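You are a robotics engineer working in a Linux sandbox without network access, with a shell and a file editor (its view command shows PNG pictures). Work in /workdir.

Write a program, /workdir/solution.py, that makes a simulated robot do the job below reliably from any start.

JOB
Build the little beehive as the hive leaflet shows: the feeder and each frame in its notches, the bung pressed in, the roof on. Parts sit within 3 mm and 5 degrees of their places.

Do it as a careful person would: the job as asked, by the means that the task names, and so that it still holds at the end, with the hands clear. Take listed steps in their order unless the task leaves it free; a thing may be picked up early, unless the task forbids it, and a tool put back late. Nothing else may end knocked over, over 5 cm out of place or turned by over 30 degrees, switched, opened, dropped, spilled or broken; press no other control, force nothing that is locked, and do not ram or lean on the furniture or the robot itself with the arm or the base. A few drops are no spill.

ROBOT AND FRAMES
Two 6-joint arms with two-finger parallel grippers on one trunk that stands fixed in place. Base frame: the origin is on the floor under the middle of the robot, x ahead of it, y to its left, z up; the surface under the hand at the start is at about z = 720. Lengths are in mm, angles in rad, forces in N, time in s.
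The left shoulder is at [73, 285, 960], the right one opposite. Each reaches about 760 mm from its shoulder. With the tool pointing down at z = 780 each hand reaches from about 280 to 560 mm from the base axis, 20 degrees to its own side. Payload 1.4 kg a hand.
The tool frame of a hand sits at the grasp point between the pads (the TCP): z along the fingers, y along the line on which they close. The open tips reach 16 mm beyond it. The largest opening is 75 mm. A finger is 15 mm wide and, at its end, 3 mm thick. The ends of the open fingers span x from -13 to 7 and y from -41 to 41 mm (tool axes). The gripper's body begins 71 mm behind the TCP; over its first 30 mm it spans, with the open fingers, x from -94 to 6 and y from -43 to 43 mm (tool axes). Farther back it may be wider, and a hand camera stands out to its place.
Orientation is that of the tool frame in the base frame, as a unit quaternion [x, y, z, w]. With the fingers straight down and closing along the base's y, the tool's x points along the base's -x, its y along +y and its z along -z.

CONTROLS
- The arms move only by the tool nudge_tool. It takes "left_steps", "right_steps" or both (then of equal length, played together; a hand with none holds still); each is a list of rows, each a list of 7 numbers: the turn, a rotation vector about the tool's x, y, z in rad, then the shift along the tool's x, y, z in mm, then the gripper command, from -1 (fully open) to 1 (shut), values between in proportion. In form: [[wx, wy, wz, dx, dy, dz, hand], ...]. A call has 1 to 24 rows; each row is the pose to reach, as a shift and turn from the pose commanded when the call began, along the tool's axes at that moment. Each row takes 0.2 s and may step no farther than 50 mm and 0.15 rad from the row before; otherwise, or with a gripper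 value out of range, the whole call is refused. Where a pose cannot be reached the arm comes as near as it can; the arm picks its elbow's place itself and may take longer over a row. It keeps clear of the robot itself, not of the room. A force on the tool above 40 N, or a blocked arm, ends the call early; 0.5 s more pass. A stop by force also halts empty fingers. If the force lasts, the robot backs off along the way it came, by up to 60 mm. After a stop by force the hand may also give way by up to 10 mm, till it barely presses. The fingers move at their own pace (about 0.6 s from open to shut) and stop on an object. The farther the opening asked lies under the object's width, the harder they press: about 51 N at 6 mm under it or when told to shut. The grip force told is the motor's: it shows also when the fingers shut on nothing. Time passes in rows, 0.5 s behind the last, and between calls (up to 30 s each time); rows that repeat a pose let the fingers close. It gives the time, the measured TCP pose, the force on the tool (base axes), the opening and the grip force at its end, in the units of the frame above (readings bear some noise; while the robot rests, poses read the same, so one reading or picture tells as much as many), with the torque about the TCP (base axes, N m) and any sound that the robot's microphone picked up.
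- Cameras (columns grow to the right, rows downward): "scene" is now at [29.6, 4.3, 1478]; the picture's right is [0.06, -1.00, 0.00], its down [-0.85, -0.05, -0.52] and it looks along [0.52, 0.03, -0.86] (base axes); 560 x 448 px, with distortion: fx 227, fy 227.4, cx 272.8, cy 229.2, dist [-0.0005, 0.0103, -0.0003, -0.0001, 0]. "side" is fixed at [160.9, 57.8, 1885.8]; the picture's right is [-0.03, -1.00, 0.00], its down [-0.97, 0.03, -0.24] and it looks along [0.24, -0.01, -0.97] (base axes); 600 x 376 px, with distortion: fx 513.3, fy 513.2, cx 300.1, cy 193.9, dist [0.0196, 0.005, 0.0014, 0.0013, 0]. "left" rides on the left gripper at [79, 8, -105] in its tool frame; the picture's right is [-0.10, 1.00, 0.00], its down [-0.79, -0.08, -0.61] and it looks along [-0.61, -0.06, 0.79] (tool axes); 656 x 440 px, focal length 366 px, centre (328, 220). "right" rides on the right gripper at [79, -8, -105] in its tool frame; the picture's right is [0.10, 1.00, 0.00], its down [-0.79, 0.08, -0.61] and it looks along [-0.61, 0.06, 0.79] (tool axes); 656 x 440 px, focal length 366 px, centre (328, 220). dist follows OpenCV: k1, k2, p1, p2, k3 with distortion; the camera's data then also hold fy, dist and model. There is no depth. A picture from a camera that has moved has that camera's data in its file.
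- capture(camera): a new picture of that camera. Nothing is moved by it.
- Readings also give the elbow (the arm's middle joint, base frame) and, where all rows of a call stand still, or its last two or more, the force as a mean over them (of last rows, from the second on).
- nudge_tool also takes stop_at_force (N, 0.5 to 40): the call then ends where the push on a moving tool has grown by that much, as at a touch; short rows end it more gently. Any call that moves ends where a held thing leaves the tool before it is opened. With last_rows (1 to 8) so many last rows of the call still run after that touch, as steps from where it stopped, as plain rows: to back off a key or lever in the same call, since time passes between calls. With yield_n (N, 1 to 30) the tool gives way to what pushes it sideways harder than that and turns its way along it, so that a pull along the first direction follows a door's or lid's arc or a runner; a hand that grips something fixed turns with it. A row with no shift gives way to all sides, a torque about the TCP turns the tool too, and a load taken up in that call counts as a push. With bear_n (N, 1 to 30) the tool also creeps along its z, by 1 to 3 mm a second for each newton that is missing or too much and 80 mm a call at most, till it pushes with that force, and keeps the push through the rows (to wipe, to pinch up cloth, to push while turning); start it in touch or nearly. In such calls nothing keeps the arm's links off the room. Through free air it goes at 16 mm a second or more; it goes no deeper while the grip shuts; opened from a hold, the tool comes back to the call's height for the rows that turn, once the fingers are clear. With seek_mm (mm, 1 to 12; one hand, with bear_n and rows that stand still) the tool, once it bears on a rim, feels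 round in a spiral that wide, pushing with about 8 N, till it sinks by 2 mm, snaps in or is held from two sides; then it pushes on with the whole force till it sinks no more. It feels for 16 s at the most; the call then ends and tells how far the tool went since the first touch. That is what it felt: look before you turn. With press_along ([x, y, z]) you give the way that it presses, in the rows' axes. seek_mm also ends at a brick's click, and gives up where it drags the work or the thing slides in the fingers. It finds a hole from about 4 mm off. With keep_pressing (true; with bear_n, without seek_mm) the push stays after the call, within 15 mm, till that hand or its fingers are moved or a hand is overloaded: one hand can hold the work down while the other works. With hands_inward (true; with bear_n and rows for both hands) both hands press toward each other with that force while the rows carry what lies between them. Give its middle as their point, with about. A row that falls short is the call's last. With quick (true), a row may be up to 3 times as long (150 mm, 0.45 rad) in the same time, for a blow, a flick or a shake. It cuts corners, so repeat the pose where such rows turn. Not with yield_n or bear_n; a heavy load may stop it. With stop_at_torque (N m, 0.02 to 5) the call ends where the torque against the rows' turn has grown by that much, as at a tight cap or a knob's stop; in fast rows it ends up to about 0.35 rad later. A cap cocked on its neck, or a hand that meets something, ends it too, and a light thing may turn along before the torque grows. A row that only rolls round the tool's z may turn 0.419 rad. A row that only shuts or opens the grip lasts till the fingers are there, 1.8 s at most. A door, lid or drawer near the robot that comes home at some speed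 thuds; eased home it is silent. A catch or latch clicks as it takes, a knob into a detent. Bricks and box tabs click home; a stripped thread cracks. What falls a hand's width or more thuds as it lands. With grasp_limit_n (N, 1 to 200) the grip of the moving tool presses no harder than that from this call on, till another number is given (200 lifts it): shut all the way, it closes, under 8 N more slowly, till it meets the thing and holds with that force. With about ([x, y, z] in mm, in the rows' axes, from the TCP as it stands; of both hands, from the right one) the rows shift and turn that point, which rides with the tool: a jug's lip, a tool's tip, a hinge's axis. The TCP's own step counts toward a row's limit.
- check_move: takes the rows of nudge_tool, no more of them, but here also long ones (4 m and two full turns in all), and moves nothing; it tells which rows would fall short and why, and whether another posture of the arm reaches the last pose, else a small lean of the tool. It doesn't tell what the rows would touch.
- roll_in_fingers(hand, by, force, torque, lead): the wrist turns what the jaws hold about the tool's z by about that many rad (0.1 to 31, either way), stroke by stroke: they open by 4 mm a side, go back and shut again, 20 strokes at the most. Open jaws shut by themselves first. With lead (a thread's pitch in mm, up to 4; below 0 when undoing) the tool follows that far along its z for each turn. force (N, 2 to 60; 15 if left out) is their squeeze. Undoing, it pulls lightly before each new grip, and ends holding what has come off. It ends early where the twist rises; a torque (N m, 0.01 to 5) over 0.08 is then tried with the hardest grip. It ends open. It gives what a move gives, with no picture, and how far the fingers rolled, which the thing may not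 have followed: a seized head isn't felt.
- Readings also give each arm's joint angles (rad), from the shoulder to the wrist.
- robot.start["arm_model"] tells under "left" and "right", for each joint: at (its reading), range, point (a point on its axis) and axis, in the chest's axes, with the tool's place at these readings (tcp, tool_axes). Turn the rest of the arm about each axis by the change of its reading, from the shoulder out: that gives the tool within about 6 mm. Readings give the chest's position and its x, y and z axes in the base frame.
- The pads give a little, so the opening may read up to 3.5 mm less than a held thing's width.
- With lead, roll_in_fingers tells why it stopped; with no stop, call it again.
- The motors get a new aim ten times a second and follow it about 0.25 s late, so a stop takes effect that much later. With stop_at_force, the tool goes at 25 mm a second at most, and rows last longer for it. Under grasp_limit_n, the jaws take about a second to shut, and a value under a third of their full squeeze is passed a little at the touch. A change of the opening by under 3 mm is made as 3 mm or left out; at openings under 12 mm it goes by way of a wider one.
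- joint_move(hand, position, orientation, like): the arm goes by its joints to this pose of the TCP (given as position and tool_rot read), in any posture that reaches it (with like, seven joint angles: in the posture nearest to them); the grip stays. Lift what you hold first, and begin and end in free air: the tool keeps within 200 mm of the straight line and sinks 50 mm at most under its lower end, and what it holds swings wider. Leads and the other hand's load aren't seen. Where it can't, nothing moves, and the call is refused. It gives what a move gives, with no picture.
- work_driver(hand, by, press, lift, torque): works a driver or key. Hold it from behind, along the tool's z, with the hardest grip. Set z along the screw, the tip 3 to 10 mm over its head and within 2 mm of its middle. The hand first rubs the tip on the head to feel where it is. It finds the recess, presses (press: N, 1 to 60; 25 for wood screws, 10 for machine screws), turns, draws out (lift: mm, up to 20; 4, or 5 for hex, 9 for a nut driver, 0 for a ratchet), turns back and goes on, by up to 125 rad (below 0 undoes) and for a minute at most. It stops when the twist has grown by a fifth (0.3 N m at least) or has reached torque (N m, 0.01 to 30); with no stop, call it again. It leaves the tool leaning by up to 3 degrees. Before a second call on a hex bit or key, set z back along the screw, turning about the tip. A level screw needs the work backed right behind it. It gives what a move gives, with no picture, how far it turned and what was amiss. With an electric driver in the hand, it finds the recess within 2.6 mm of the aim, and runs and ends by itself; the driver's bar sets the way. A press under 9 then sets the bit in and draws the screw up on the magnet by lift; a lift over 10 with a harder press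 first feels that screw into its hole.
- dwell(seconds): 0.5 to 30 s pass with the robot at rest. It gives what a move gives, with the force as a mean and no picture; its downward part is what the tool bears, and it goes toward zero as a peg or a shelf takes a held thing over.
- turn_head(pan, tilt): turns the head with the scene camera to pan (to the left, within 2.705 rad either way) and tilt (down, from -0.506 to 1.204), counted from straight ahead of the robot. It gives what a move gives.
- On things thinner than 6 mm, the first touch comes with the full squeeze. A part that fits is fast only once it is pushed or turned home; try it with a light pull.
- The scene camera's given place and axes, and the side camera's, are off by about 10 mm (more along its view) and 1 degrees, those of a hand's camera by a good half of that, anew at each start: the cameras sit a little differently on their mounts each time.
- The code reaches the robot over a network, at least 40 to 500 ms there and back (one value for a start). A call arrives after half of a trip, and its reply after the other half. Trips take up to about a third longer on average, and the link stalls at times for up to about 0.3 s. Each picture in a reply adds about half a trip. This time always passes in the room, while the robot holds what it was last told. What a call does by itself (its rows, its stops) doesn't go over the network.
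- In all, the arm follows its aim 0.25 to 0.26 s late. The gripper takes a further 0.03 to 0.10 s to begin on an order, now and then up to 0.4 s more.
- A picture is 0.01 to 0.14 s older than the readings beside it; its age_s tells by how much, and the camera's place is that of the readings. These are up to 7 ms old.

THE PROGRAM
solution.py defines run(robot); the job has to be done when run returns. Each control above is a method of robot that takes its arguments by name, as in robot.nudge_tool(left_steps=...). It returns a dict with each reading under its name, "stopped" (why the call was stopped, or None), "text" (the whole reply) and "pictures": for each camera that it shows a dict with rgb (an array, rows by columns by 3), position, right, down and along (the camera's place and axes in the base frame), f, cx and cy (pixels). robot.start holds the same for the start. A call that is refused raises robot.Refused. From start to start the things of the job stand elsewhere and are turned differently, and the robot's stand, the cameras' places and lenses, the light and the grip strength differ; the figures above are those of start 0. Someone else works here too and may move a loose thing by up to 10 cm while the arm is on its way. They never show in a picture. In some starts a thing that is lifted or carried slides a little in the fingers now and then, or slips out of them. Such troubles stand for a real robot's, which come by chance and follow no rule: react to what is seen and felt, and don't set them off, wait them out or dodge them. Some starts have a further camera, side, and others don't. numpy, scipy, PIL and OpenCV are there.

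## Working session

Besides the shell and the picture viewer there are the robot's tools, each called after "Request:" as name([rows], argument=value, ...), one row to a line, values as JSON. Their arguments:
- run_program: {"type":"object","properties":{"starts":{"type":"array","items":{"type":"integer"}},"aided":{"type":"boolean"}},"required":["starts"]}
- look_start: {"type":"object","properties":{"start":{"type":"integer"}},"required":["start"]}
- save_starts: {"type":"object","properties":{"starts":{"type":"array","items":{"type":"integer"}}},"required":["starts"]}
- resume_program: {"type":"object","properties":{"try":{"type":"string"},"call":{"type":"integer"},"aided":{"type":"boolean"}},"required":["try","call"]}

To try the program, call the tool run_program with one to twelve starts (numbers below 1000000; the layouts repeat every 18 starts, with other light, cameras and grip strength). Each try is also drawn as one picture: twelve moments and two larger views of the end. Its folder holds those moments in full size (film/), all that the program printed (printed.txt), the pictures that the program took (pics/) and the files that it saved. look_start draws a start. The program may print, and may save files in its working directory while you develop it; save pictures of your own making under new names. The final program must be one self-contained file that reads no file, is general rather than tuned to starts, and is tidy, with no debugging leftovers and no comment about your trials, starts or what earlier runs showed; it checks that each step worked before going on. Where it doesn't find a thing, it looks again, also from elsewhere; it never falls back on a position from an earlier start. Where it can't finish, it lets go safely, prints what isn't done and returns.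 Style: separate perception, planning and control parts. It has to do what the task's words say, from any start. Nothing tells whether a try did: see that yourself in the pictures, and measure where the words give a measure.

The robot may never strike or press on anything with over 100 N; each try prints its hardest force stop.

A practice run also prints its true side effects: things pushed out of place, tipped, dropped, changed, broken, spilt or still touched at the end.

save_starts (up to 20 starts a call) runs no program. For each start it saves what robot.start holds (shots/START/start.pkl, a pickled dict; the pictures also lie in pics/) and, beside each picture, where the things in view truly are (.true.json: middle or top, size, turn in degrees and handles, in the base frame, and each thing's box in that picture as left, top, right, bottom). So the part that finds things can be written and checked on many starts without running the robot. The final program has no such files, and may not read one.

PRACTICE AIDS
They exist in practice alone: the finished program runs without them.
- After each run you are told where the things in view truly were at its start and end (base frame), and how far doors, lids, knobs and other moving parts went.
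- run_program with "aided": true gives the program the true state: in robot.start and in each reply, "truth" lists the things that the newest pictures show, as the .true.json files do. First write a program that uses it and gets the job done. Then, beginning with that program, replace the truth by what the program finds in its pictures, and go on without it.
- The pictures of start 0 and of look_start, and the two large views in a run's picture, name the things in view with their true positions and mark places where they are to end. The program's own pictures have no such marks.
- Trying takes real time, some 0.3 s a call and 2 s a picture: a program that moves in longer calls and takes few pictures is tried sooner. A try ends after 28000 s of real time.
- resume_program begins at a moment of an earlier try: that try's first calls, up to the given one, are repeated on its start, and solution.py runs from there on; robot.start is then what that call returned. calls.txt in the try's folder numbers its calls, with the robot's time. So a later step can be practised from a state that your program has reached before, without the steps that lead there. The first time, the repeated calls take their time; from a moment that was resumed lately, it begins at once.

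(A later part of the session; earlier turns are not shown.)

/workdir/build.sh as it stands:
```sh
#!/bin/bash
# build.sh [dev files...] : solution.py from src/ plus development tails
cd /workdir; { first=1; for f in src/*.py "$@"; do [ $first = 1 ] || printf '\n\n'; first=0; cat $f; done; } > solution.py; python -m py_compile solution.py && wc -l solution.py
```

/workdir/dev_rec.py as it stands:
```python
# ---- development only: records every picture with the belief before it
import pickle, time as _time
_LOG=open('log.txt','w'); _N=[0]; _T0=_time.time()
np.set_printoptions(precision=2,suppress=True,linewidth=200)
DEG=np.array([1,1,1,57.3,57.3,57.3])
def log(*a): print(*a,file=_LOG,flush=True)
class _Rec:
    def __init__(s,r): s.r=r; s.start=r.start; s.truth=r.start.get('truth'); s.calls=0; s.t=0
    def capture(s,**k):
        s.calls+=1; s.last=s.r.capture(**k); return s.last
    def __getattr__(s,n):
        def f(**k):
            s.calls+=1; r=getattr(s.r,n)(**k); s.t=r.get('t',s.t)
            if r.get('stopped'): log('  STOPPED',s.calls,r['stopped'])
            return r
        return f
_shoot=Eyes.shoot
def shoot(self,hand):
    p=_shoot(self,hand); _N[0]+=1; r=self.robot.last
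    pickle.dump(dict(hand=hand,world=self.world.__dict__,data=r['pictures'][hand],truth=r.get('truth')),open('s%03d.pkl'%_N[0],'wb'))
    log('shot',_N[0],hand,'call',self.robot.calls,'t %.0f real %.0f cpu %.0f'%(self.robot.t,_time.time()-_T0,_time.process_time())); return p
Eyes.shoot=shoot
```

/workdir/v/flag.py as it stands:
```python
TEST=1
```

Request:
run_program(starts=[0,4,7])

```text
start 0: the program ran to its end; ended at 55 s after 53 calls; force stops 0; side effects: none; picture: runs/009_start0/film.png
truly, at the start (base frame, mm): hive box middle [395.0, 395.0, 782.0], turned -93.0 degrees; entrance slide middle [560.0, -445.0, 731.0], turned -170.0 degrees; comb frame middle [431.0, -137.0, 776.0], turned -92.0 degrees; comb frame middle [430.0, -171.0, 776.0], turned -92.0 degrees; comb frame middle [429.0, -205.0, 776.0], turned -92.0 degrees; comb frame middle [428.0, -239.0, 776.0], turned -92.0 degrees; comb frame middle [427.0, -273.0, 776.0], turned -92.0 degrees; syrup feeder middle [429.0, -413.0, 770.0], turned -54.0 degrees; crown board middle [590.0, -242.0, 743.0], turned -92.0 degrees; hive roof middle [581.0, 384.0, 763.0], turned -93.0 degrees; cork bung middle [319.0, -428.0, 731.0], turned 175.0 degrees; hive floor middle [495.0, 50.0, 739.0], turned -90.0 degrees; frame board middle [509.0, -270.0, 767.0], turned -92.0 degrees; bottled plums jar middle [313.0, -670.0, 1003.0], turned -176.0 degrees; bottled plums jar middle [436.0, -670.0, 1003.0], turned 168.0 degrees
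truly, at the end (base frame, mm): hive box middle [395.0, 395.0, 782.0], turned -93.0 degrees; entrance slide middle [560.0, -445.0, 731.0], turned -170.0 degrees; comb frame middle [431.0, -137.0, 776.0], turned -92.0 degrees; comb frame middle [430.0, -171.0, 776.0], turned -92.0 degrees; comb frame middle [429.0, -205.0, 776.0], turned -92.0 degrees; comb frame middle [428.0, -239.0, 776.0], turned -92.0 degrees; comb frame middle [427.0, -273.0, 776.0], turned -92.0 degrees; syrup feeder middle [429.0, -413.0, 770.0], turned -54.0 degrees; crown board middle [590.0, -242.0, 743.0], turned -92.0 degrees; hive roof middle [581.0, 384.0, 763.0], turned -93.0 degrees; cork bung middle [319.0, -428.0, 731.0], turned 175.0 degrees; hive floor middle [495.0, 50.0, 739.0], turned -90.0 degrees; frame board middle [509.0, -270.0, 767.0], turned -92.0 degrees; hive leaflet middle [787.0, 70.0, 853.0], turned -90.0 degrees; hive box board middle [491.0, 390.0, 725.0], turned -93.0 degrees

start 4: the program ran to its end; ended at 49 s after 53 calls; force stops 0; side effects: none; picture: runs/009_start4/film.png
truly, at the start (base frame, mm): hive box middle [431.0, 377.0, 782.0], turned -94.0 degrees; entrance slide middle [344.0, -69.0, 725.0], turned -132.0 degrees; comb frame middle [440.0, -131.0, 776.0], turned -89.0 degrees; comb frame middle [441.0, -165.0, 776.0], turned -89.0 degrees; comb frame middle [441.0, -199.0, 776.0], turned -89.0 degrees; comb frame middle [442.0, -233.0, 776.0], turned -89.0 degrees; comb frame middle [442.0, -267.0, 776.0], turned -89.0 degrees; syrup feeder middle [442.0, -301.0, 776.0], turned -89.0 degrees; crown board middle [604.0, -230.0, 743.0], turned -89.0 degrees; hive roof middle [673.0, 427.0, 761.0], turned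 90.0 degrees; cork bung middle [597.0, -409.0, 741.0], turned 64.0 degrees; frame board middle [524.0, -260.0, 767.0], turned -89.0 degrees; hive floor middle [545.0, 50.0, 739.0], turned -90.0 degrees
truly, at the end (base frame, mm): hive box middle [431.0, 377.0, 782.0], turned -94.0 degrees; entrance slide middle [344.0, -69.0, 725.0], turned -132.0 degrees; comb frame middle [440.0, -131.0, 776.0], turned -89.0 degrees; comb frame middle [441.0, -165.0, 776.0], turned -89.0 degrees; comb frame middle [441.0, -199.0, 776.0], turned -89.0 degrees; comb frame middle [442.0, -233.0, 776.0], turned -89.0 degrees; comb frame middle [442.0, -267.0, 776.0], turned -89.0 degrees; syrup feeder middle [442.0, -301.0, 776.0], turned -89.0 degrees; crown board middle [604.0, -230.0, 743.0], turned -89.0 degrees; hive roof middle [673.0, 427.0, 761.0], turned 90.0 degrees; cork bung middle [597.0, -409.0, 741.0], turned 64.0 degrees; frame board middle [524.0, -260.0, 767.0], turned -89.0 degrees; hive floor middle [545.0, 50.0, 739.0], turned -90.0 degrees; hive leaflet middle [828.0, 18.0, 853.0], turned -89.0 degrees

start 7: the program ran to its end; ended at 48 s after 53 calls; force stops 0; side effects: none; picture: runs/009_start7/film.png
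truly, at the start (base frame, mm): hive box middle [337.0, 337.0, 782.0], turned -89.0 degrees; entrance slide middle [302.0, -547.0, 725.0], turned 146.0 degrees; comb frame middle [358.0, -190.0, 776.0], turned -90.0 degrees; comb frame middle [358.0, -224.0, 776.0], turned -90.0 degrees; comb frame middle [358.0, -258.0, 776.0], turned -90.0 degrees; comb frame middle [358.0, -292.0, 776.0], turned -90.0 degrees; comb frame middle [358.0, -326.0, 776.0], turned -90.0 degrees; syrup feeder middle [496.0, -513.0, 760.0], turned 120.0 degrees; crown board middle [520.0, -290.0, 743.0], turned -90.0 degrees; hive roof middle [559.0, 428.0, 760.0], turned 123.0 degrees; cork bung middle [262.0, -397.0, 731.0], turned 51.0 degrees; frame board middle [440.0, -320.0, 767.0], turned -90.0 degrees; hive floor middle [445.0, 0.0, 739.0], turned -90.0 degrees; hive box board middle [434.0, 339.0, 725.0], turned -89.0 degrees; bottled plums jar middle [263.0, -720.0, 1003.0], turned -176.0 degrees; bottled plums jar middle [386.0, -720.0, 1003.0], turned 168.0 degrees
truly, at the end (base frame, mm): hive box middle [337.0, 337.0, 782.0], turned -89.0 degrees; entrance slide middle [302.0, -547.0, 725.0], turned 146.0 degrees; comb frame middle [358.0, -190.0, 776.0], turned -90.0 degrees; comb frame middle [358.0, -224.0, 776.0], turned -90.0 degrees; comb frame middle [358.0, -258.0, 776.0], turned -90.0 degrees; comb frame middle [358.0, -292.0, 776.0], turned -90.0 degrees; comb frame middle [358.0, -326.0, 776.0], turned -90.0 degrees; syrup feeder middle [496.0, -513.0, 760.0], turned 120.0 degrees; crown board middle [520.0, -290.0, 743.0], turned -90.0 degrees; hive roof middle [559.0, 428.0, 760.0], turned 123.0 degrees; cork bung middle [262.0, -397.0, 731.0], turned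 51.0 degrees; hive floor middle [445.0, 0.0, 739.0], turned -90.0 degrees; frame board middle [440.0, -320.0, 767.0], turned -90.0 degrees; hive leaflet middle [748.0, -12.0, 853.0], turned -82.0 degrees; hive box board middle [434.0, 339.0, 725.0], turned -89.0 degrees
```

```bash
cd /workdir; cat runs/009_start0/log.txt; tail -n1 runs/009_start*/log.txt;  for d in runs/009*; do echo $d $(ls -l --time-style=+%H:%M:%S $d/film.png $d/solution.py $d/calls.txt $d/log.txt| awk '{print $6}') $(tail -1 $d/calls.txt); done
```

```text
(0, 0, 0) 1 0 t 7.8 [-0.1  0.4  0.1] [ 0.08 -0.06  0.08 -0.11 -0.08 -0.06] [-1.4, -1.3, 0.4]
         1 0 t 8.7 [-0.1  0.5  0.1] [ 0.1  -0.05  0.07 -0.1  -0.09 -0.07] [-1.6, -0.7, -0.4]
         1 0 t 9.6 [-0.1  0.5  0.1] [ 0.1  -0.05  0.07 -0.1  -0.09 -0.07] [-1.0, -0.6, -0.2]
(0, 0, -20) 1 0 t 10.5 [1.7 2.2 2.2] [ 0.18  0.16 -0.65  0.16 -0.11 -0.01] [0.6, -1.3, 2.5]
         1 0 t 11.4 [1.9 1.9 2.5] [ 0.16  0.05 -0.54  0.04 -0.18 -0.07] [1.0, -0.4, 0.6]
         1 0 t 12.3 [1.9 1.9 2.5] [ 0.16  0.05 -0.53  0.03 -0.16  0.04] [0.2, -0.4, 0.3]
         1 0 t 13.2 [1.8 1.9 2.4] [ 0.17  0.03 -0.49  0.   -0.16  0.03] [0.6, 0.2, 0.5]
(0, 0, -20) 4 0 t 14.7 [1.  2.8 1.3] [ 0.3  -0.02 -0.16 -0.32 -0.09  0.01] [1.8, 0.3, 1.1]
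         4 0 t 15.6 [1.1 2.7 1.2] [ 0.28 -0.01 -0.15 -0.34 -0.08  0.03] [0.5, 0.7, 0.3]
         4 0 t 16.5 [1.  2.7 1.1] [ 0.26  0.07 -0.28 -0.16 -0.03 -0.09] [-0.5, -1.0, 0.7]
(0, 0, -1) 1 0 t 17.4 [1.6 2.8 1.5] [ 0.22  0.16 -0.5  -0.04 -0.02 -0.06] [-0.6, -1.2, 0.0]
         1 0 t 18.3 [1.5 2.8 1.5] [ 0.23  0.15 -0.48 -0.04 -0.02 -0.07] [-0.4, -0.3, 0.5]
(0, 0, -1) 1 0 t 19.2 [1.5 2.8 2.5] [ 0.23  0.08 -0.62  0.17 -0.02 -0.07] [0.4, -0.8, 0.4]
         1 0 t 20.1 [1.5 2.8 2.5] [ 0.23  0.08 -0.62  0.17 -0.02 -0.07] [0.1, 0.0, 0.0]
(0, 0, -1) 1 0 t 21.0 [1.8 3.3 2. ] [ 0.27  0.22 -0.7   0.12 -0.04 -0.11] [0.8, 0.0, 0.7]
         1 0 t 21.9 [1.7 3.2 2. ] [ 0.27  0.19 -0.66  0.1  -0.04 -0.1 ] [0.1, 0.2, 0.4]
(0, 0, 1) 1 0 t 22.8 [1.7 3.3 1.2] [ 0.28  0.26 -0.57 -0.06 -0.04 -0.11] [-0.7, -0.3, 0.1]
         1 0 t 23.7 [1.7 3.3 1.1] [ 0.28  0.26 -0.55 -0.08 -0.04 -0.11] [0.2, -0.9, -0.3]
(0, 0, 1) 1 0 t 24.6 [1.7 2.9 0.2] [ 0.23  0.28 -0.36 -0.3  -0.02 -0.06] [-0.3, -0.7, 0.4]
         1 0 t 25.6 [1.7 3.  0.1] [ 0.28  0.35 -0.44 -0.22 -0.14 -0.1 ] [-0.9, -0.6, -0.1]
(0, 0, 1) 1 0 t 26.4 [ 1.7  3.2 -0.3] [ 0.29  0.47 -0.55 -0.13 -0.09 -0.13] [-0.8, -0.6, -0.4]
         1 0 t 27.4 [ 1.7  3.2 -0.2] [ 0.29  0.46 -0.56 -0.11 -0.09 -0.13] [-1.5, -0.4, -1.0]
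(0, 0, 1) 1 0 t 28.2 [ 1.7  2.9 -1.2] [ 0.25  0.5  -0.37 -0.35 -0.08 -0.09] [0.1, -0.9, 0.7]
         1 0 t 29.1 [ 1.7  2.9 -1.2] [ 0.25  0.5  -0.37 -0.35 -0.08 -0.09] [-0.6, -1.3, 0.2]
(0, 0, 1) 1 0 t 30.1 [ 1.   2.5 -2.2] [ 0.25  0.59 -0.33 -0.24 -0.05 -0.  ] [-0.3, -0.2, -0.7]
         1 0 t 30.9 [ 1.1  2.5 -2.2] [ 0.24  0.61 -0.35 -0.24 -0.05  0.  ] [-1.8, -1.3, -0.5]
(0, 0, 1) 1 0 t 31.9 [ 0.9  2.8 -2.5] [ 0.29  0.63 -0.3  -0.29 -0.06 -0.05] [-2.2, -1.1, -1.7]
         1 0 t 32.8 [ 1.1  2.5 -2.5] [ 0.24  0.63 -0.31 -0.3  -0.05  0.  ] [-1.3, -0.7, -0.8]
(0, 1, 0) 1 0 t 33.7 [ 1.1  1.6 -2.4] [ 0.12  0.52 -0.18 -0.35 -0.    0.11] [-0.3, -0.7, -1.3]
(0, 1, 0) 1 0 t 34.6 [ 1.5  2.1 -0.1] [ 0.14  0.38 -0.48 -0.05  0.04  0.11] [2.4, 0.9, -0.4]
(0, 1, 0) 1 0 t 35.5 [1.7 1.9 0. ] [ 0.12  0.31 -0.38 -0.18 -0.01  0.14] [-5.9, -4.6, -0.8]
(0, 1, 0) 1 0 t 36.4 [1.7 2.8 0.9] [ 0.19  0.3  -0.58 -0.02  0.06  0.07] [-0.6, -1.9, -2.4]
(0, 1, 0) 1 0 t 37.3 [1.8 1.6 0.6] [ 0.03  0.2  -0.37 -0.16  0.12  0.22] [-1.8, -1.5, -1.1]
(0, 1, 0) 1 0 t 38.2 [1.  1.9 0.3] [ 0.13  0.12 -0.17 -0.25  0.09  0.12] [-0.6, -0.9, -0.5]
(1, 0, 0) 1 0 t 39.1 [0.9 2.4 0.8] [ 0.2   0.12 -0.3  -0.11  0.06  0.06] [-5.1, -4.1, -1.9]
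(1, 0, 0) 1 0 t 40.0 [1.6 2.9 1.3] [ 0.19  0.15 -0.42 -0.18  0.11  0.07] [-0.9, -1.5, 0.6]
(1, 0, 0) 1 0 t 40.9 [1.6 1.9 0.9] [ 0.11  0.11 -0.28 -0.23  0.02  0.05] [-3.9, -2.7, -1.4]
(1, 0, 0) 1 0 t 41.8 [0.4 3.  0.8] [ 0.33  0.03 -0.14 -0.25 -0.04 -0.05] [-1.1, -0.4, -0.5]
(1, 0, 0) 1 0 t 42.7 [0.9 3.4 0.4] [ 0.35  0.18 -0.28 -0.27 -0.05 -0.06] [-1.8, -0.9, 0.1]
(1, 0, 0) 1 0 t 43.6 [1.1 4.2 1.2] [ 0.43  0.26 -0.58 -0.03 -0.08 -0.14] [-2.0, -0.7, -0.4]
(0, 0, 0) 1 0 t 44.5 [1.2 4.2 1.2] [ 0.42  0.28 -0.61 -0.02 -0.08 -0.13] [-1.1, 0.0, 0.4]
         1 0 t 45.4 [1.2 4.3 1.2] [ 0.43  0.29 -0.62 -0.02 -0.08 -0.14] [-1.4, -1.7, -0.3]
         1 0 t 46.3 [1.2 4.3 1.3] [ 0.43  0.29 -0.64  0.01 -0.08 -0.14] [-1.6, -1.3, -0.6]
(0, 0, 20) 4 0 t 47.8 [ 0.2  3.3 -3.2] [ 0.39  0.8  -0.47 -0.01 -0.06 -0.06] [-0.1, -0.4, -1.3]
         4 0 t 48.7 [ 0.3  3.2 -3.4] [ 0.37  0.82 -0.44 -0.06 -0.05 -0.04] [1.3, 0.4, -1.5]
(0, 0, -20) 4 0 t 50.2 [1.5 3.6 3.7] [ 0.35  0.02 -0.79  0.29 -0.14 -0.15] [0.5, 1.2, 1.2]
         4 0 t 51.1 [1.3 3.8 3.6] [ 0.39  0.02 -0.76  0.26 -0.13 -0.08] [0.4, 0.3, 0.3]
(0, 0, 20) 4 0 t 52.6 [ 0.3  3.8 -5.1] [ 0.4   0.91 -0.18 -0.46  0.04 -0.08] [1.1, 0.2, -0.6]
(0, 0, -20) 4 0 t 54.1 [2.6 3.9 3.9] [ 0.27  0.19 -1.07  0.32  0.02  0.03] [0.0, 0.4, 0.8]
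         4 0 t 55.0 [2.5 4.1 4. ] [ 0.3   0.19 -1.09  0.35  0.   -0.  ] [0.0, -0.6, -0.1]
159.3942356109619
==> runs/009_start0/log.txt <==
159.3942356109619

==> runs/009_start4/log.txt <==
140.929931640625

==> runs/009_start7/log.txt <==
139.17667865753174
runs/009_start0 00:00:00 00:00:00 10:31:54 10:29:13 53 55.0 s nudge_tool
runs/009_start4 00:00:00 00:00:00 10:31:37 10:29:14 53 49.2 s nudge_tool
runs/009_start7 00:00:00 00:00:00 10:31:35 10:29:14 53 47.7 s nudge_tool
```

```bash
cd /workdir; echo TEST=0 > v/flag.py; ./build.sh dev_rec.py dev_survey.py v/flag.py
```

```text
1600 solution.py
```

Request:
run_program(starts=[20,21,24,26,29,30,33,35], aided=true)

```text
start 20: the program ran to its end; ended at 27 s after 22 calls; force stops 0; side effects: none; picture: runs/010_start20/film.png
truly, at the start (base frame, mm): hive box middle [424.0, 361.0, 782.0], turned -85.0 degrees; entrance slide middle [378.0, -392.0, 741.0], turned -89.0 degrees; comb frame middle [458.0, -140.0, 776.0], turned -90.0 degrees; comb frame middle [458.0, -174.0, 776.0], turned -90.0 degrees; comb frame middle [458.0, -208.0, 776.0], turned -90.0 degrees; comb frame middle [458.0, -242.0, 776.0], turned -90.0 degrees; comb frame middle [458.0, -276.0, 776.0], turned -90.0 degrees; syrup feeder middle [458.0, -455.0, 760.0], turned -100.0 degrees; crown board middle [631.0, -308.0, 743.0], turned 101.0 degrees; hive roof middle [610.0, 379.0, 763.0], turned -85.0 degrees; cork bung middle [364.0, -180.0, 731.0], turned -71.0 degrees; frame board middle [540.0, -270.0, 767.0], turned -90.0 degrees; hive floor middle [545.0, 50.0, 739.0], turned -90.0 degrees; bottled plums jar middle [363.0, -670.0, 1003.0], turned -176.0 degrees
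truly, at the end (base frame, mm): hive box middle [424.0, 361.0, 782.0], turned -85.0 degrees; entrance slide middle [378.0, -392.0, 741.0], turned -89.0 degrees; comb frame middle [458.0, -140.0, 776.0], turned -90.0 degrees; comb frame middle [458.0, -174.0, 776.0], turned -90.0 degrees; comb frame middle [458.0, -208.0, 776.0], turned -90.0 degrees; comb frame middle [458.0, -242.0, 776.0], turned -90.0 degrees; comb frame middle [458.0, -276.0, 776.0], turned -90.0 degrees; syrup feeder middle [458.0, -455.0, 760.0], turned -100.0 degrees; crown board middle [631.0, -308.0, 743.0], turned 101.0 degrees; hive roof middle [610.0, 379.0, 763.0], turned -85.0 degrees; cork bung middle [364.0, -180.0, 731.0], turned -71.0 degrees; bottled plums jar middle [363.0, -670.0, 1003.0], turned -176.0 degrees; bottled plums jar middle [486.0, -670.0, 1003.0], turned 168.0 degrees

start 21: the program ran to its end; ended at 28 s after 22 calls; force stops 0; side effects: none; picture: runs/010_start21/film.png
truly, at the start (base frame, mm): hive box middle [305.0, 473.0, 782.0], turned 73.0 degrees; entrance slide middle [419.0, -412.0, 728.0], turned -3.0 degrees; comb frame middle [334.0, -129.0, 776.0], turned -91.0 degrees; comb frame middle [334.0, -163.0, 776.0], turned -91.0 degrees; comb frame middle [333.0, -197.0, 776.0], turned -91.0 degrees; comb frame middle [333.0, -231.0, 776.0], turned -91.0 degrees; comb frame middle [333.0, -265.0, 776.0], turned -91.0 degrees; syrup feeder middle [332.0, -299.0, 776.0], turned -91.0 degrees; crown board middle [495.0, -230.0, 743.0], turned -91.0 degrees; hive roof middle [555.0, 420.0, 760.0], turned 94.0 degrees; cork bung middle [242.0, -464.0, 731.0], turned 63.0 degrees; frame board middle [415.0, -260.0, 767.0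], turned -91.0 degrees; hive floor middle [395.0, 50.0, 739.0], turned -90.0 degrees; hive box board middle [388.0, 375.0, 725.0], turned -91.0 degrees; hive leaflet middle [688.0, 33.0, 853.0], turned -91.0 degrees; bottled plums jar middle [336.0, -670.0, 1003.0], turned 168.0 degrees
truly, at the end (base frame, mm): hive box middle [305.0, 473.0, 782.0], turned 73.0 degrees; entrance slide middle [419.0, -412.0, 728.0], turned -3.0 degrees; comb frame middle [334.0, -129.0, 776.0], turned -91.0 degrees; comb frame middle [334.0, -163.0, 776.0], turned -91.0 degrees; comb frame middle [333.0, -197.0, 776.0], turned -91.0 degrees; comb frame middle [333.0, -231.0, 776.0], turned -91.0 degrees; comb frame middle [333.0, -265.0, 776.0], turned -91.0 degrees; syrup feeder middle [332.0, -299.0, 776.0], turned -91.0 degrees; crown board middle [495.0, -230.0, 743.0], turned -91.0 degrees; hive roof middle [555.0, 420.0, 760.0], turned 94.0 degrees; cork bung middle [242.0, -464.0, 731.0], turned 63.0 degrees; bottled plums jar middle [213.0, -670.0, 1003.0], turned -176.0 degrees; bottled plums jar middle [336.0, -670.0, 1003.0], turned 168.0 degrees; frame board middle [415.0, -260.0, 767.0], turned -91.0 degrees; hive box board middle [388.0, 375.0, 725.0], turned -91.0 degrees

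start 24: the program ran to its end; ended at 25 s after 22 calls; force stops 0; side effects: none; picture: runs/010_start24/film.png
truly, at the start (base frame, mm): hive box middle [448.0, 398.0, 782.0], turned -95.0 degrees; entrance slide middle [353.0, -365.0, 725.0], turned -79.0 degrees; comb frame middle [464.0, -145.0, 776.0], turned -89.0 degrees; comb frame middle [464.0, -179.0, 776.0], turned -89.0 degrees; comb frame middle [464.0, -213.0, 776.0], turned -89.0 degrees; comb frame middle [465.0, -247.0, 776.0], turned -89.0 degrees; comb frame middle [465.0, -281.0, 776.0], turned -89.0 degrees; syrup feeder middle [639.0, -183.0, 770.0], turned -124.0 degrees; crown board middle [656.0, -378.0, 743.0], turned -72.0 degrees; hive roof middle [634.0, 383.0, 763.0], turned -95.0 degrees; cork bung middle [488.0, -326.0, 741.0], turned 117.0 degrees; hive floor middle [545.0, 50.0, 739.0], turned -90.0 degrees; frame board middle [547.0, -275.0, 767.0], turned -89.0 degrees; bottled plums jar middle [363.0, -670.0, 1003.0], turned -176.0 degrees; bottled ratatouille jar middle [122.0, -671.0, 1003.0], turned -166.0 degrees; bottled plums jar middle [486.0, -670.0, 1003.0], turned 168.0 degrees
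truly, at the end (base frame, mm): hive box middle [448.0, 398.0, 782.0], turned -95.0 degrees; entrance slide middle [353.0, -365.0, 725.0], turned -79.0 degrees; comb frame middle [464.0, -145.0, 776.0], turned -89.0 degrees; comb frame middle [464.0, -179.0, 776.0], turned -89.0 degrees; comb frame middle [464.0, -213.0, 776.0], turned -89.0 degrees; comb frame middle [465.0, -247.0, 776.0], turned -89.0 degrees; comb frame middle [465.0, -281.0, 776.0], turned -89.0 degrees; syrup feeder middle [639.0, -183.0, 770.0], turned -124.0 degrees; crown board middle [656.0, -378.0, 743.0], turned -72.0 degrees; hive roof middle [634.0, 383.0, 763.0], turned -95.0 degrees; cork bung middle [488.0, -326.0, 741.0], turned 117.0 degrees; bottled plums jar middle [363.0, -670.0, 1003.0], turned -176.0 degrees; bottled ratatouille jar middle [122.0, -671.0, 1003.0], turned -166.0 degrees; bottled plums jar middle [486.0, -670.0, 1003.0], turned 168.0 degrees; frame board middle [547.0, -275.0, 767.0], turned -89.0 degrees

start 26: the program ran to its end; ended at 24 s after 22 calls; force stops 0; side effects: none; picture: runs/010_start26/film.png
truly, at the start (base frame, mm): hive box middle [398.0, 427.0, 782.0], turned -104.0 degrees; entrance slide middle [388.0, -454.0, 728.0], turned 15.0 degrees; comb frame middle [455.0, -149.0, 776.0], turned -88.0 degrees; comb frame middle [456.0, -183.0, 776.0], turned -88.0 degrees; comb frame middle [457.0, -217.0, 776.0], turned -88.0 degrees; comb frame middle [459.0, -250.0, 776.0], turned -88.0 degrees; comb frame middle [460.0, -284.0, 776.0], turned -88.0 degrees; syrup feeder middle [461.0, -318.0, 776.0], turned -88.0 degrees; crown board middle [643.0, -265.0, 743.0], turned 99.0 degrees; hive roof middle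 [677.0, 453.0, 762.0], turned 58.0 degrees; cork bung middle [380.0, -362.0, 733.0], turned 3.0 degrees; hive floor middle [545.0, 50.0, 739.0], turned -90.0 degrees; frame board middle [541.0, -276.0, 767.0], turned -88.0 degrees
truly, at the end (base frame, mm): hive box middle [398.0, 427.0, 782.0], turned -104.0 degrees; entrance slide middle [388.0, -454.0, 728.0], turned 15.0 degrees; comb frame middle [455.0, -149.0, 776.0], turned -88.0 degrees; comb frame middle [456.0, -183.0, 776.0], turned -88.0 degrees; comb frame middle [457.0, -217.0, 776.0], turned -88.0 degrees; comb frame middle [459.0, -250.0, 776.0], turned -88.0 degrees; comb frame middle [460.0, -284.0, 776.0], turned -88.0 degrees; syrup feeder middle [461.0, -318.0, 776.0], turned -88.0 degrees; crown board middle [643.0, -265.0, 743.0], turned 99.0 degrees; hive roof middle [677.0, 453.0, 762.0], turned 58.0 degrees; cork bung middle [380.0, -362.0, 733.0], turned 3.0 degrees; bottled plums jar middle [363.0, -670.0, 1003.0], turned -176.0 degrees; bottled ratatouille jar middle [122.0, -671.0, 1003.0], turned -166.0 degrees; bottled plums jar middle [486.0, -670.0, 1003.0], turned 168.0 degrees; frame board middle [541.0, -276.0, 767.0], turned -88.0 degrees

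start 29: the program ran to its end; ended at 29 s after 22 calls; force stops 0; side effects: none; picture: runs/010_start29/film.png
truly, at the start (base frame, mm): hive box middle [323.0, 353.0, 782.0], turned -78.0 degrees; entrance slide middle [391.0, -477.0, 743.0], turned 102.0 degrees; comb frame middle [358.0, -240.0, 776.0], turned -90.0 degrees; comb frame middle [358.0, -274.0, 776.0], turned -90.0 degrees; comb frame middle [358.0, -308.0, 776.0], turned -90.0 degrees; comb frame middle [358.0, -342.0, 776.0], turned -90.0 degrees; comb frame middle [358.0, -376.0, 776.0], turned -90.0 degrees; syrup feeder middle [283.0, -154.0, 760.0], turned 134.0 degrees; crown board middle [520.0, -340.0, 743.0], turned -90.0 degrees; hive roof middle [579.0, 358.0, 762.0], turned -114.0 degrees; cork bung middle [339.0, -539.0, 733.0], turned 98.0 degrees; frame board middle [440.0, -370.0, 767.0], turned -90.0 degrees; hive floor middle [445.0, -50.0, 739.0], turned -90.0 degrees; hive box board middle [428.0, 282.0, 725.0], turned -90.0 degrees; bottled plums jar middle [386.0, -770.0, 1003.0], turned 168.0 degrees
truly, at the end (base frame, mm): hive box middle [323.0, 353.0, 782.0], turned -78.0 degrees; entrance slide middle [391.0, -477.0, 743.0], turned 102.0 degrees; comb frame middle [358.0, -240.0, 776.0], turned -90.0 degrees; comb frame middle [358.0, -274.0, 776.0], turned -90.0 degrees; comb frame middle [358.0, -308.0, 776.0], turned -90.0 degrees; comb frame middle [358.0, -342.0, 776.0], turned -90.0 degrees; comb frame middle [358.0, -376.0, 776.0], turned -90.0 degrees; syrup feeder middle [283.0, -154.0, 760.0], turned 134.0 degrees; crown board middle [520.0, -340.0, 743.0], turned -90.0 degrees; hive roof middle [579.0, 358.0, 762.0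], turned -114.0 degrees; cork bung middle [339.0, -539.0, 733.0], turned 98.0 degrees; hive box board middle [428.0, 282.0, 725.0], turned -90.0 degrees; frame board middle [440.0, -370.0, 767.0], turned -90.0 degrees

start 30: the program ran to its end; ended at 26 s after 22 calls; force stops 0; side effects: none; picture: runs/010_start30/film.png
truly, at the start (base frame, mm): hive box middle [260.0, 382.0, 782.0], turned 88.0 degrees; entrance slide middle [470.0, -136.0, 735.0], turned -73.0 degrees; comb frame middle [308.0, -140.0, 776.0], turned -90.0 degrees; comb frame middle [308.0, -174.0, 776.0], turned -90.0 degrees; comb frame middle [308.0, -208.0, 776.0], turned -90.0 degrees; comb frame middle [308.0, -242.0, 776.0], turned -90.0 degrees; comb frame middle [308.0, -276.0, 776.0], turned -90.0 degrees; syrup feeder middle [308.0, -310.0, 776.0], turned -90.0 degrees; crown board middle [498.0, -340.0, 743.0], turned -63.0 degrees; hive roof middle [524.0, 394.0, 763.0], turned 170.0 degrees; cork bung middle [210.0, -401.0, 731.0], turned 104.0 degrees; frame board middle [390.0, -270.0, 767.0], turned -90.0 degrees; hive floor middle [395.0, 50.0, 739.0], turned -90.0 degrees; bottled plums jar middle [336.0, -670.0, 1003.0], turned 168.0 degrees; bottled plums jar middle [213.0, -670.0, 1003.0], turned -176.0 degrees; hive leaflet middle [682.0, 38.0, 853.0], turned -87.0 degrees
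truly, at the end (base frame, mm): hive box middle [260.0, 382.0, 782.0], turned 88.0 degrees; entrance slide middle [470.0, -136.0, 735.0], turned -73.0 degrees; comb frame middle [308.0, -140.0, 776.0], turned -90.0 degrees; comb frame middle [308.0, -174.0, 776.0], turned -90.0 degrees; comb frame middle [308.0, -208.0, 776.0], turned -90.0 degrees; comb frame middle [308.0, -242.0, 776.0], turned -90.0 degrees; comb frame middle [308.0, -276.0, 776.0], turned -90.0 degrees; syrup feeder middle [308.0, -310.0, 776.0], turned -90.0 degrees; crown board middle [498.0, -340.0, 743.0], turned -63.0 degrees; hive roof middle [524.0, 394.0, 763.0], turned 170.0 degrees; cork bung middle [210.0, -401.0, 731.0], turned 104.0 degrees; bottled plums jar middle [213.0, -670.0, 1003.0], turned -176.0 degrees; frame board middle [390.0, -270.0, 767.0], turned -90.0 degrees; bottled plums jar middle [336.0, -670.0, 1003.0], turned 168.0 degrees; hive box board middle [380.0, 370.0, 725.0], turned -90.0 degrees

start 33: the program ran to its end; ended at 30 s after 22 calls; force stops 0; side effects: none; picture: runs/010_start33/film.png
truly, at the start (base frame, mm): hive box middle [326.0, 328.0, 782.0], turned -89.0 degrees; entrance slide middle [279.0, -357.0, 728.0], turned -74.0 degrees; comb frame middle [344.0, -210.0, 776.0], turned -81.0 degrees; comb frame middle [349.0, -244.0, 776.0], turned -81.0 degrees; comb frame middle [355.0, -277.0, 776.0], turned -81.0 degrees; comb frame middle [360.0, -311.0, 776.0], turned -81.0 degrees; comb frame middle [366.0, -344.0, 776.0], turned -81.0 degrees; syrup feeder middle [370.0, -572.0, 732.0], turned 126.0 degrees; crown board middle [547.0, -315.0, 743.0], turned 92.0 degrees; hive roof middle [533.0, 395.0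, 762.0], turned -95.0 degrees; cork bung middle [382.0, -414.0, 741.0], turned -105.0 degrees; hive floor middle [445.0, 0.0, 739.0], turned -90.0 degrees; frame board middle [446.0, -325.0, 767.0], turned -81.0 degrees; bottled plums jar middle [263.0, -720.0, 1003.0], turned -176.0 degrees; hive box board middle [423.0, 330.0, 725.0], turned -89.0 degrees; bottled plums jar middle [386.0, -720.0, 1003.0], turned 168.0 degrees
truly, at the end (base frame, mm): hive box middle [326.0, 328.0, 782.0], turned -89.0 degrees; entrance slide middle [279.0, -357.0, 728.0], turned -74.0 degrees; comb frame middle [344.0, -210.0, 776.0], turned -81.0 degrees; comb frame middle [349.0, -244.0, 776.0], turned -81.0 degrees; comb frame middle [355.0, -277.0, 776.0], turned -81.0 degrees; comb frame middle [360.0, -311.0, 776.0], turned -81.0 degrees; comb frame middle [366.0, -344.0, 776.0], turned -81.0 degrees; syrup feeder middle [370.0, -572.0, 732.0], turned 126.0 degrees; crown board middle [547.0, -315.0, 743.0], turned 92.0 degrees; hive roof middle [533.0, 395.0, 762.0], turned -95.0 degrees; cork bung middle [382.0, -414.0, 741.0], turned -105.0 degrees; hive box board middle [423.0, 330.0, 725.0], turned -89.0 degrees; frame board middle [446.0, -325.0, 767.0], turned -81.0 degrees; bottled plums jar middle [263.0, -720.0, 1003.0], turned -176.0 degrees; bottled plums jar middle [386.0, -720.0, 1003.0], turned 168.0 degrees

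start 35: the program ran to its end; ended at 34 s after 22 calls; force stops 0; side effects: none; picture: runs/010_start35/film.png
truly, at the start (base frame, mm): hive box middle [525.0, 353.0, 782.0], turned -92.0 degrees; entrance slide middle [427.0, -527.0, 725.0], turned 130.0 degrees; comb frame middle [527.0, -188.0, 776.0], turned -91.0 degrees; comb frame middle [527.0, -222.0, 776.0], turned -91.0 degrees; comb frame middle [526.0, -256.0, 776.0], turned -91.0 degrees; comb frame middle [526.0, -290.0, 776.0], turned -91.0 degrees; comb frame middle [526.0, -324.0, 776.0], turned -91.0 degrees; syrup feeder middle [389.0, -170.0, 760.0], turned -178.0 degrees; crown board middle [684.0, -315.0, 743.0], turned -91.0 degrees; hive roof middle [687.0, 326.0, 763.0], turned -91.0 degrees; cork bung middle [400.0, -279.0, 731.0], turned 177.0 degrees; bottled ratatouille jar middle [172.0, -721.0, 1003.0], turned -166.0 degrees; bottled plums jar middle [413.0, -720.0, 1003.0], turned -176.0 degrees; bottled plums jar middle [536.0, -720.0, 1003.0], turned 168.0 degrees; bottled gherkins jar middle [179.0, -729.0, 683.0], turned -166.0 degrees; bottled pears jar middle [293.0, -725.0, 683.0], turned -155.0 degrees
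truly, at the end (base frame, mm): hive box middle [525.0, 353.0, 782.0], turned -92.0 degrees; entrance slide middle [427.0, -527.0, 725.0], turned 130.0 degrees; comb frame middle [527.0, -188.0, 776.0], turned -91.0 degrees; comb frame middle [527.0, -222.0, 776.0], turned -91.0 degrees; comb frame middle [526.0, -256.0, 776.0], turned -91.0 degrees; comb frame middle [526.0, -290.0, 776.0], turned -91.0 degrees; comb frame middle [526.0, -324.0, 776.0], turned -91.0 degrees; syrup feeder middle [389.0, -170.0, 760.0], turned -178.0 degrees; crown board middle [684.0, -315.0, 743.0], turned -91.0 degrees; hive roof middle [687.0, 326.0, 763.0], turned -91.0 degrees; cork bung middle [400.0, -279.0, 731.0], turned 177.0 degrees
```

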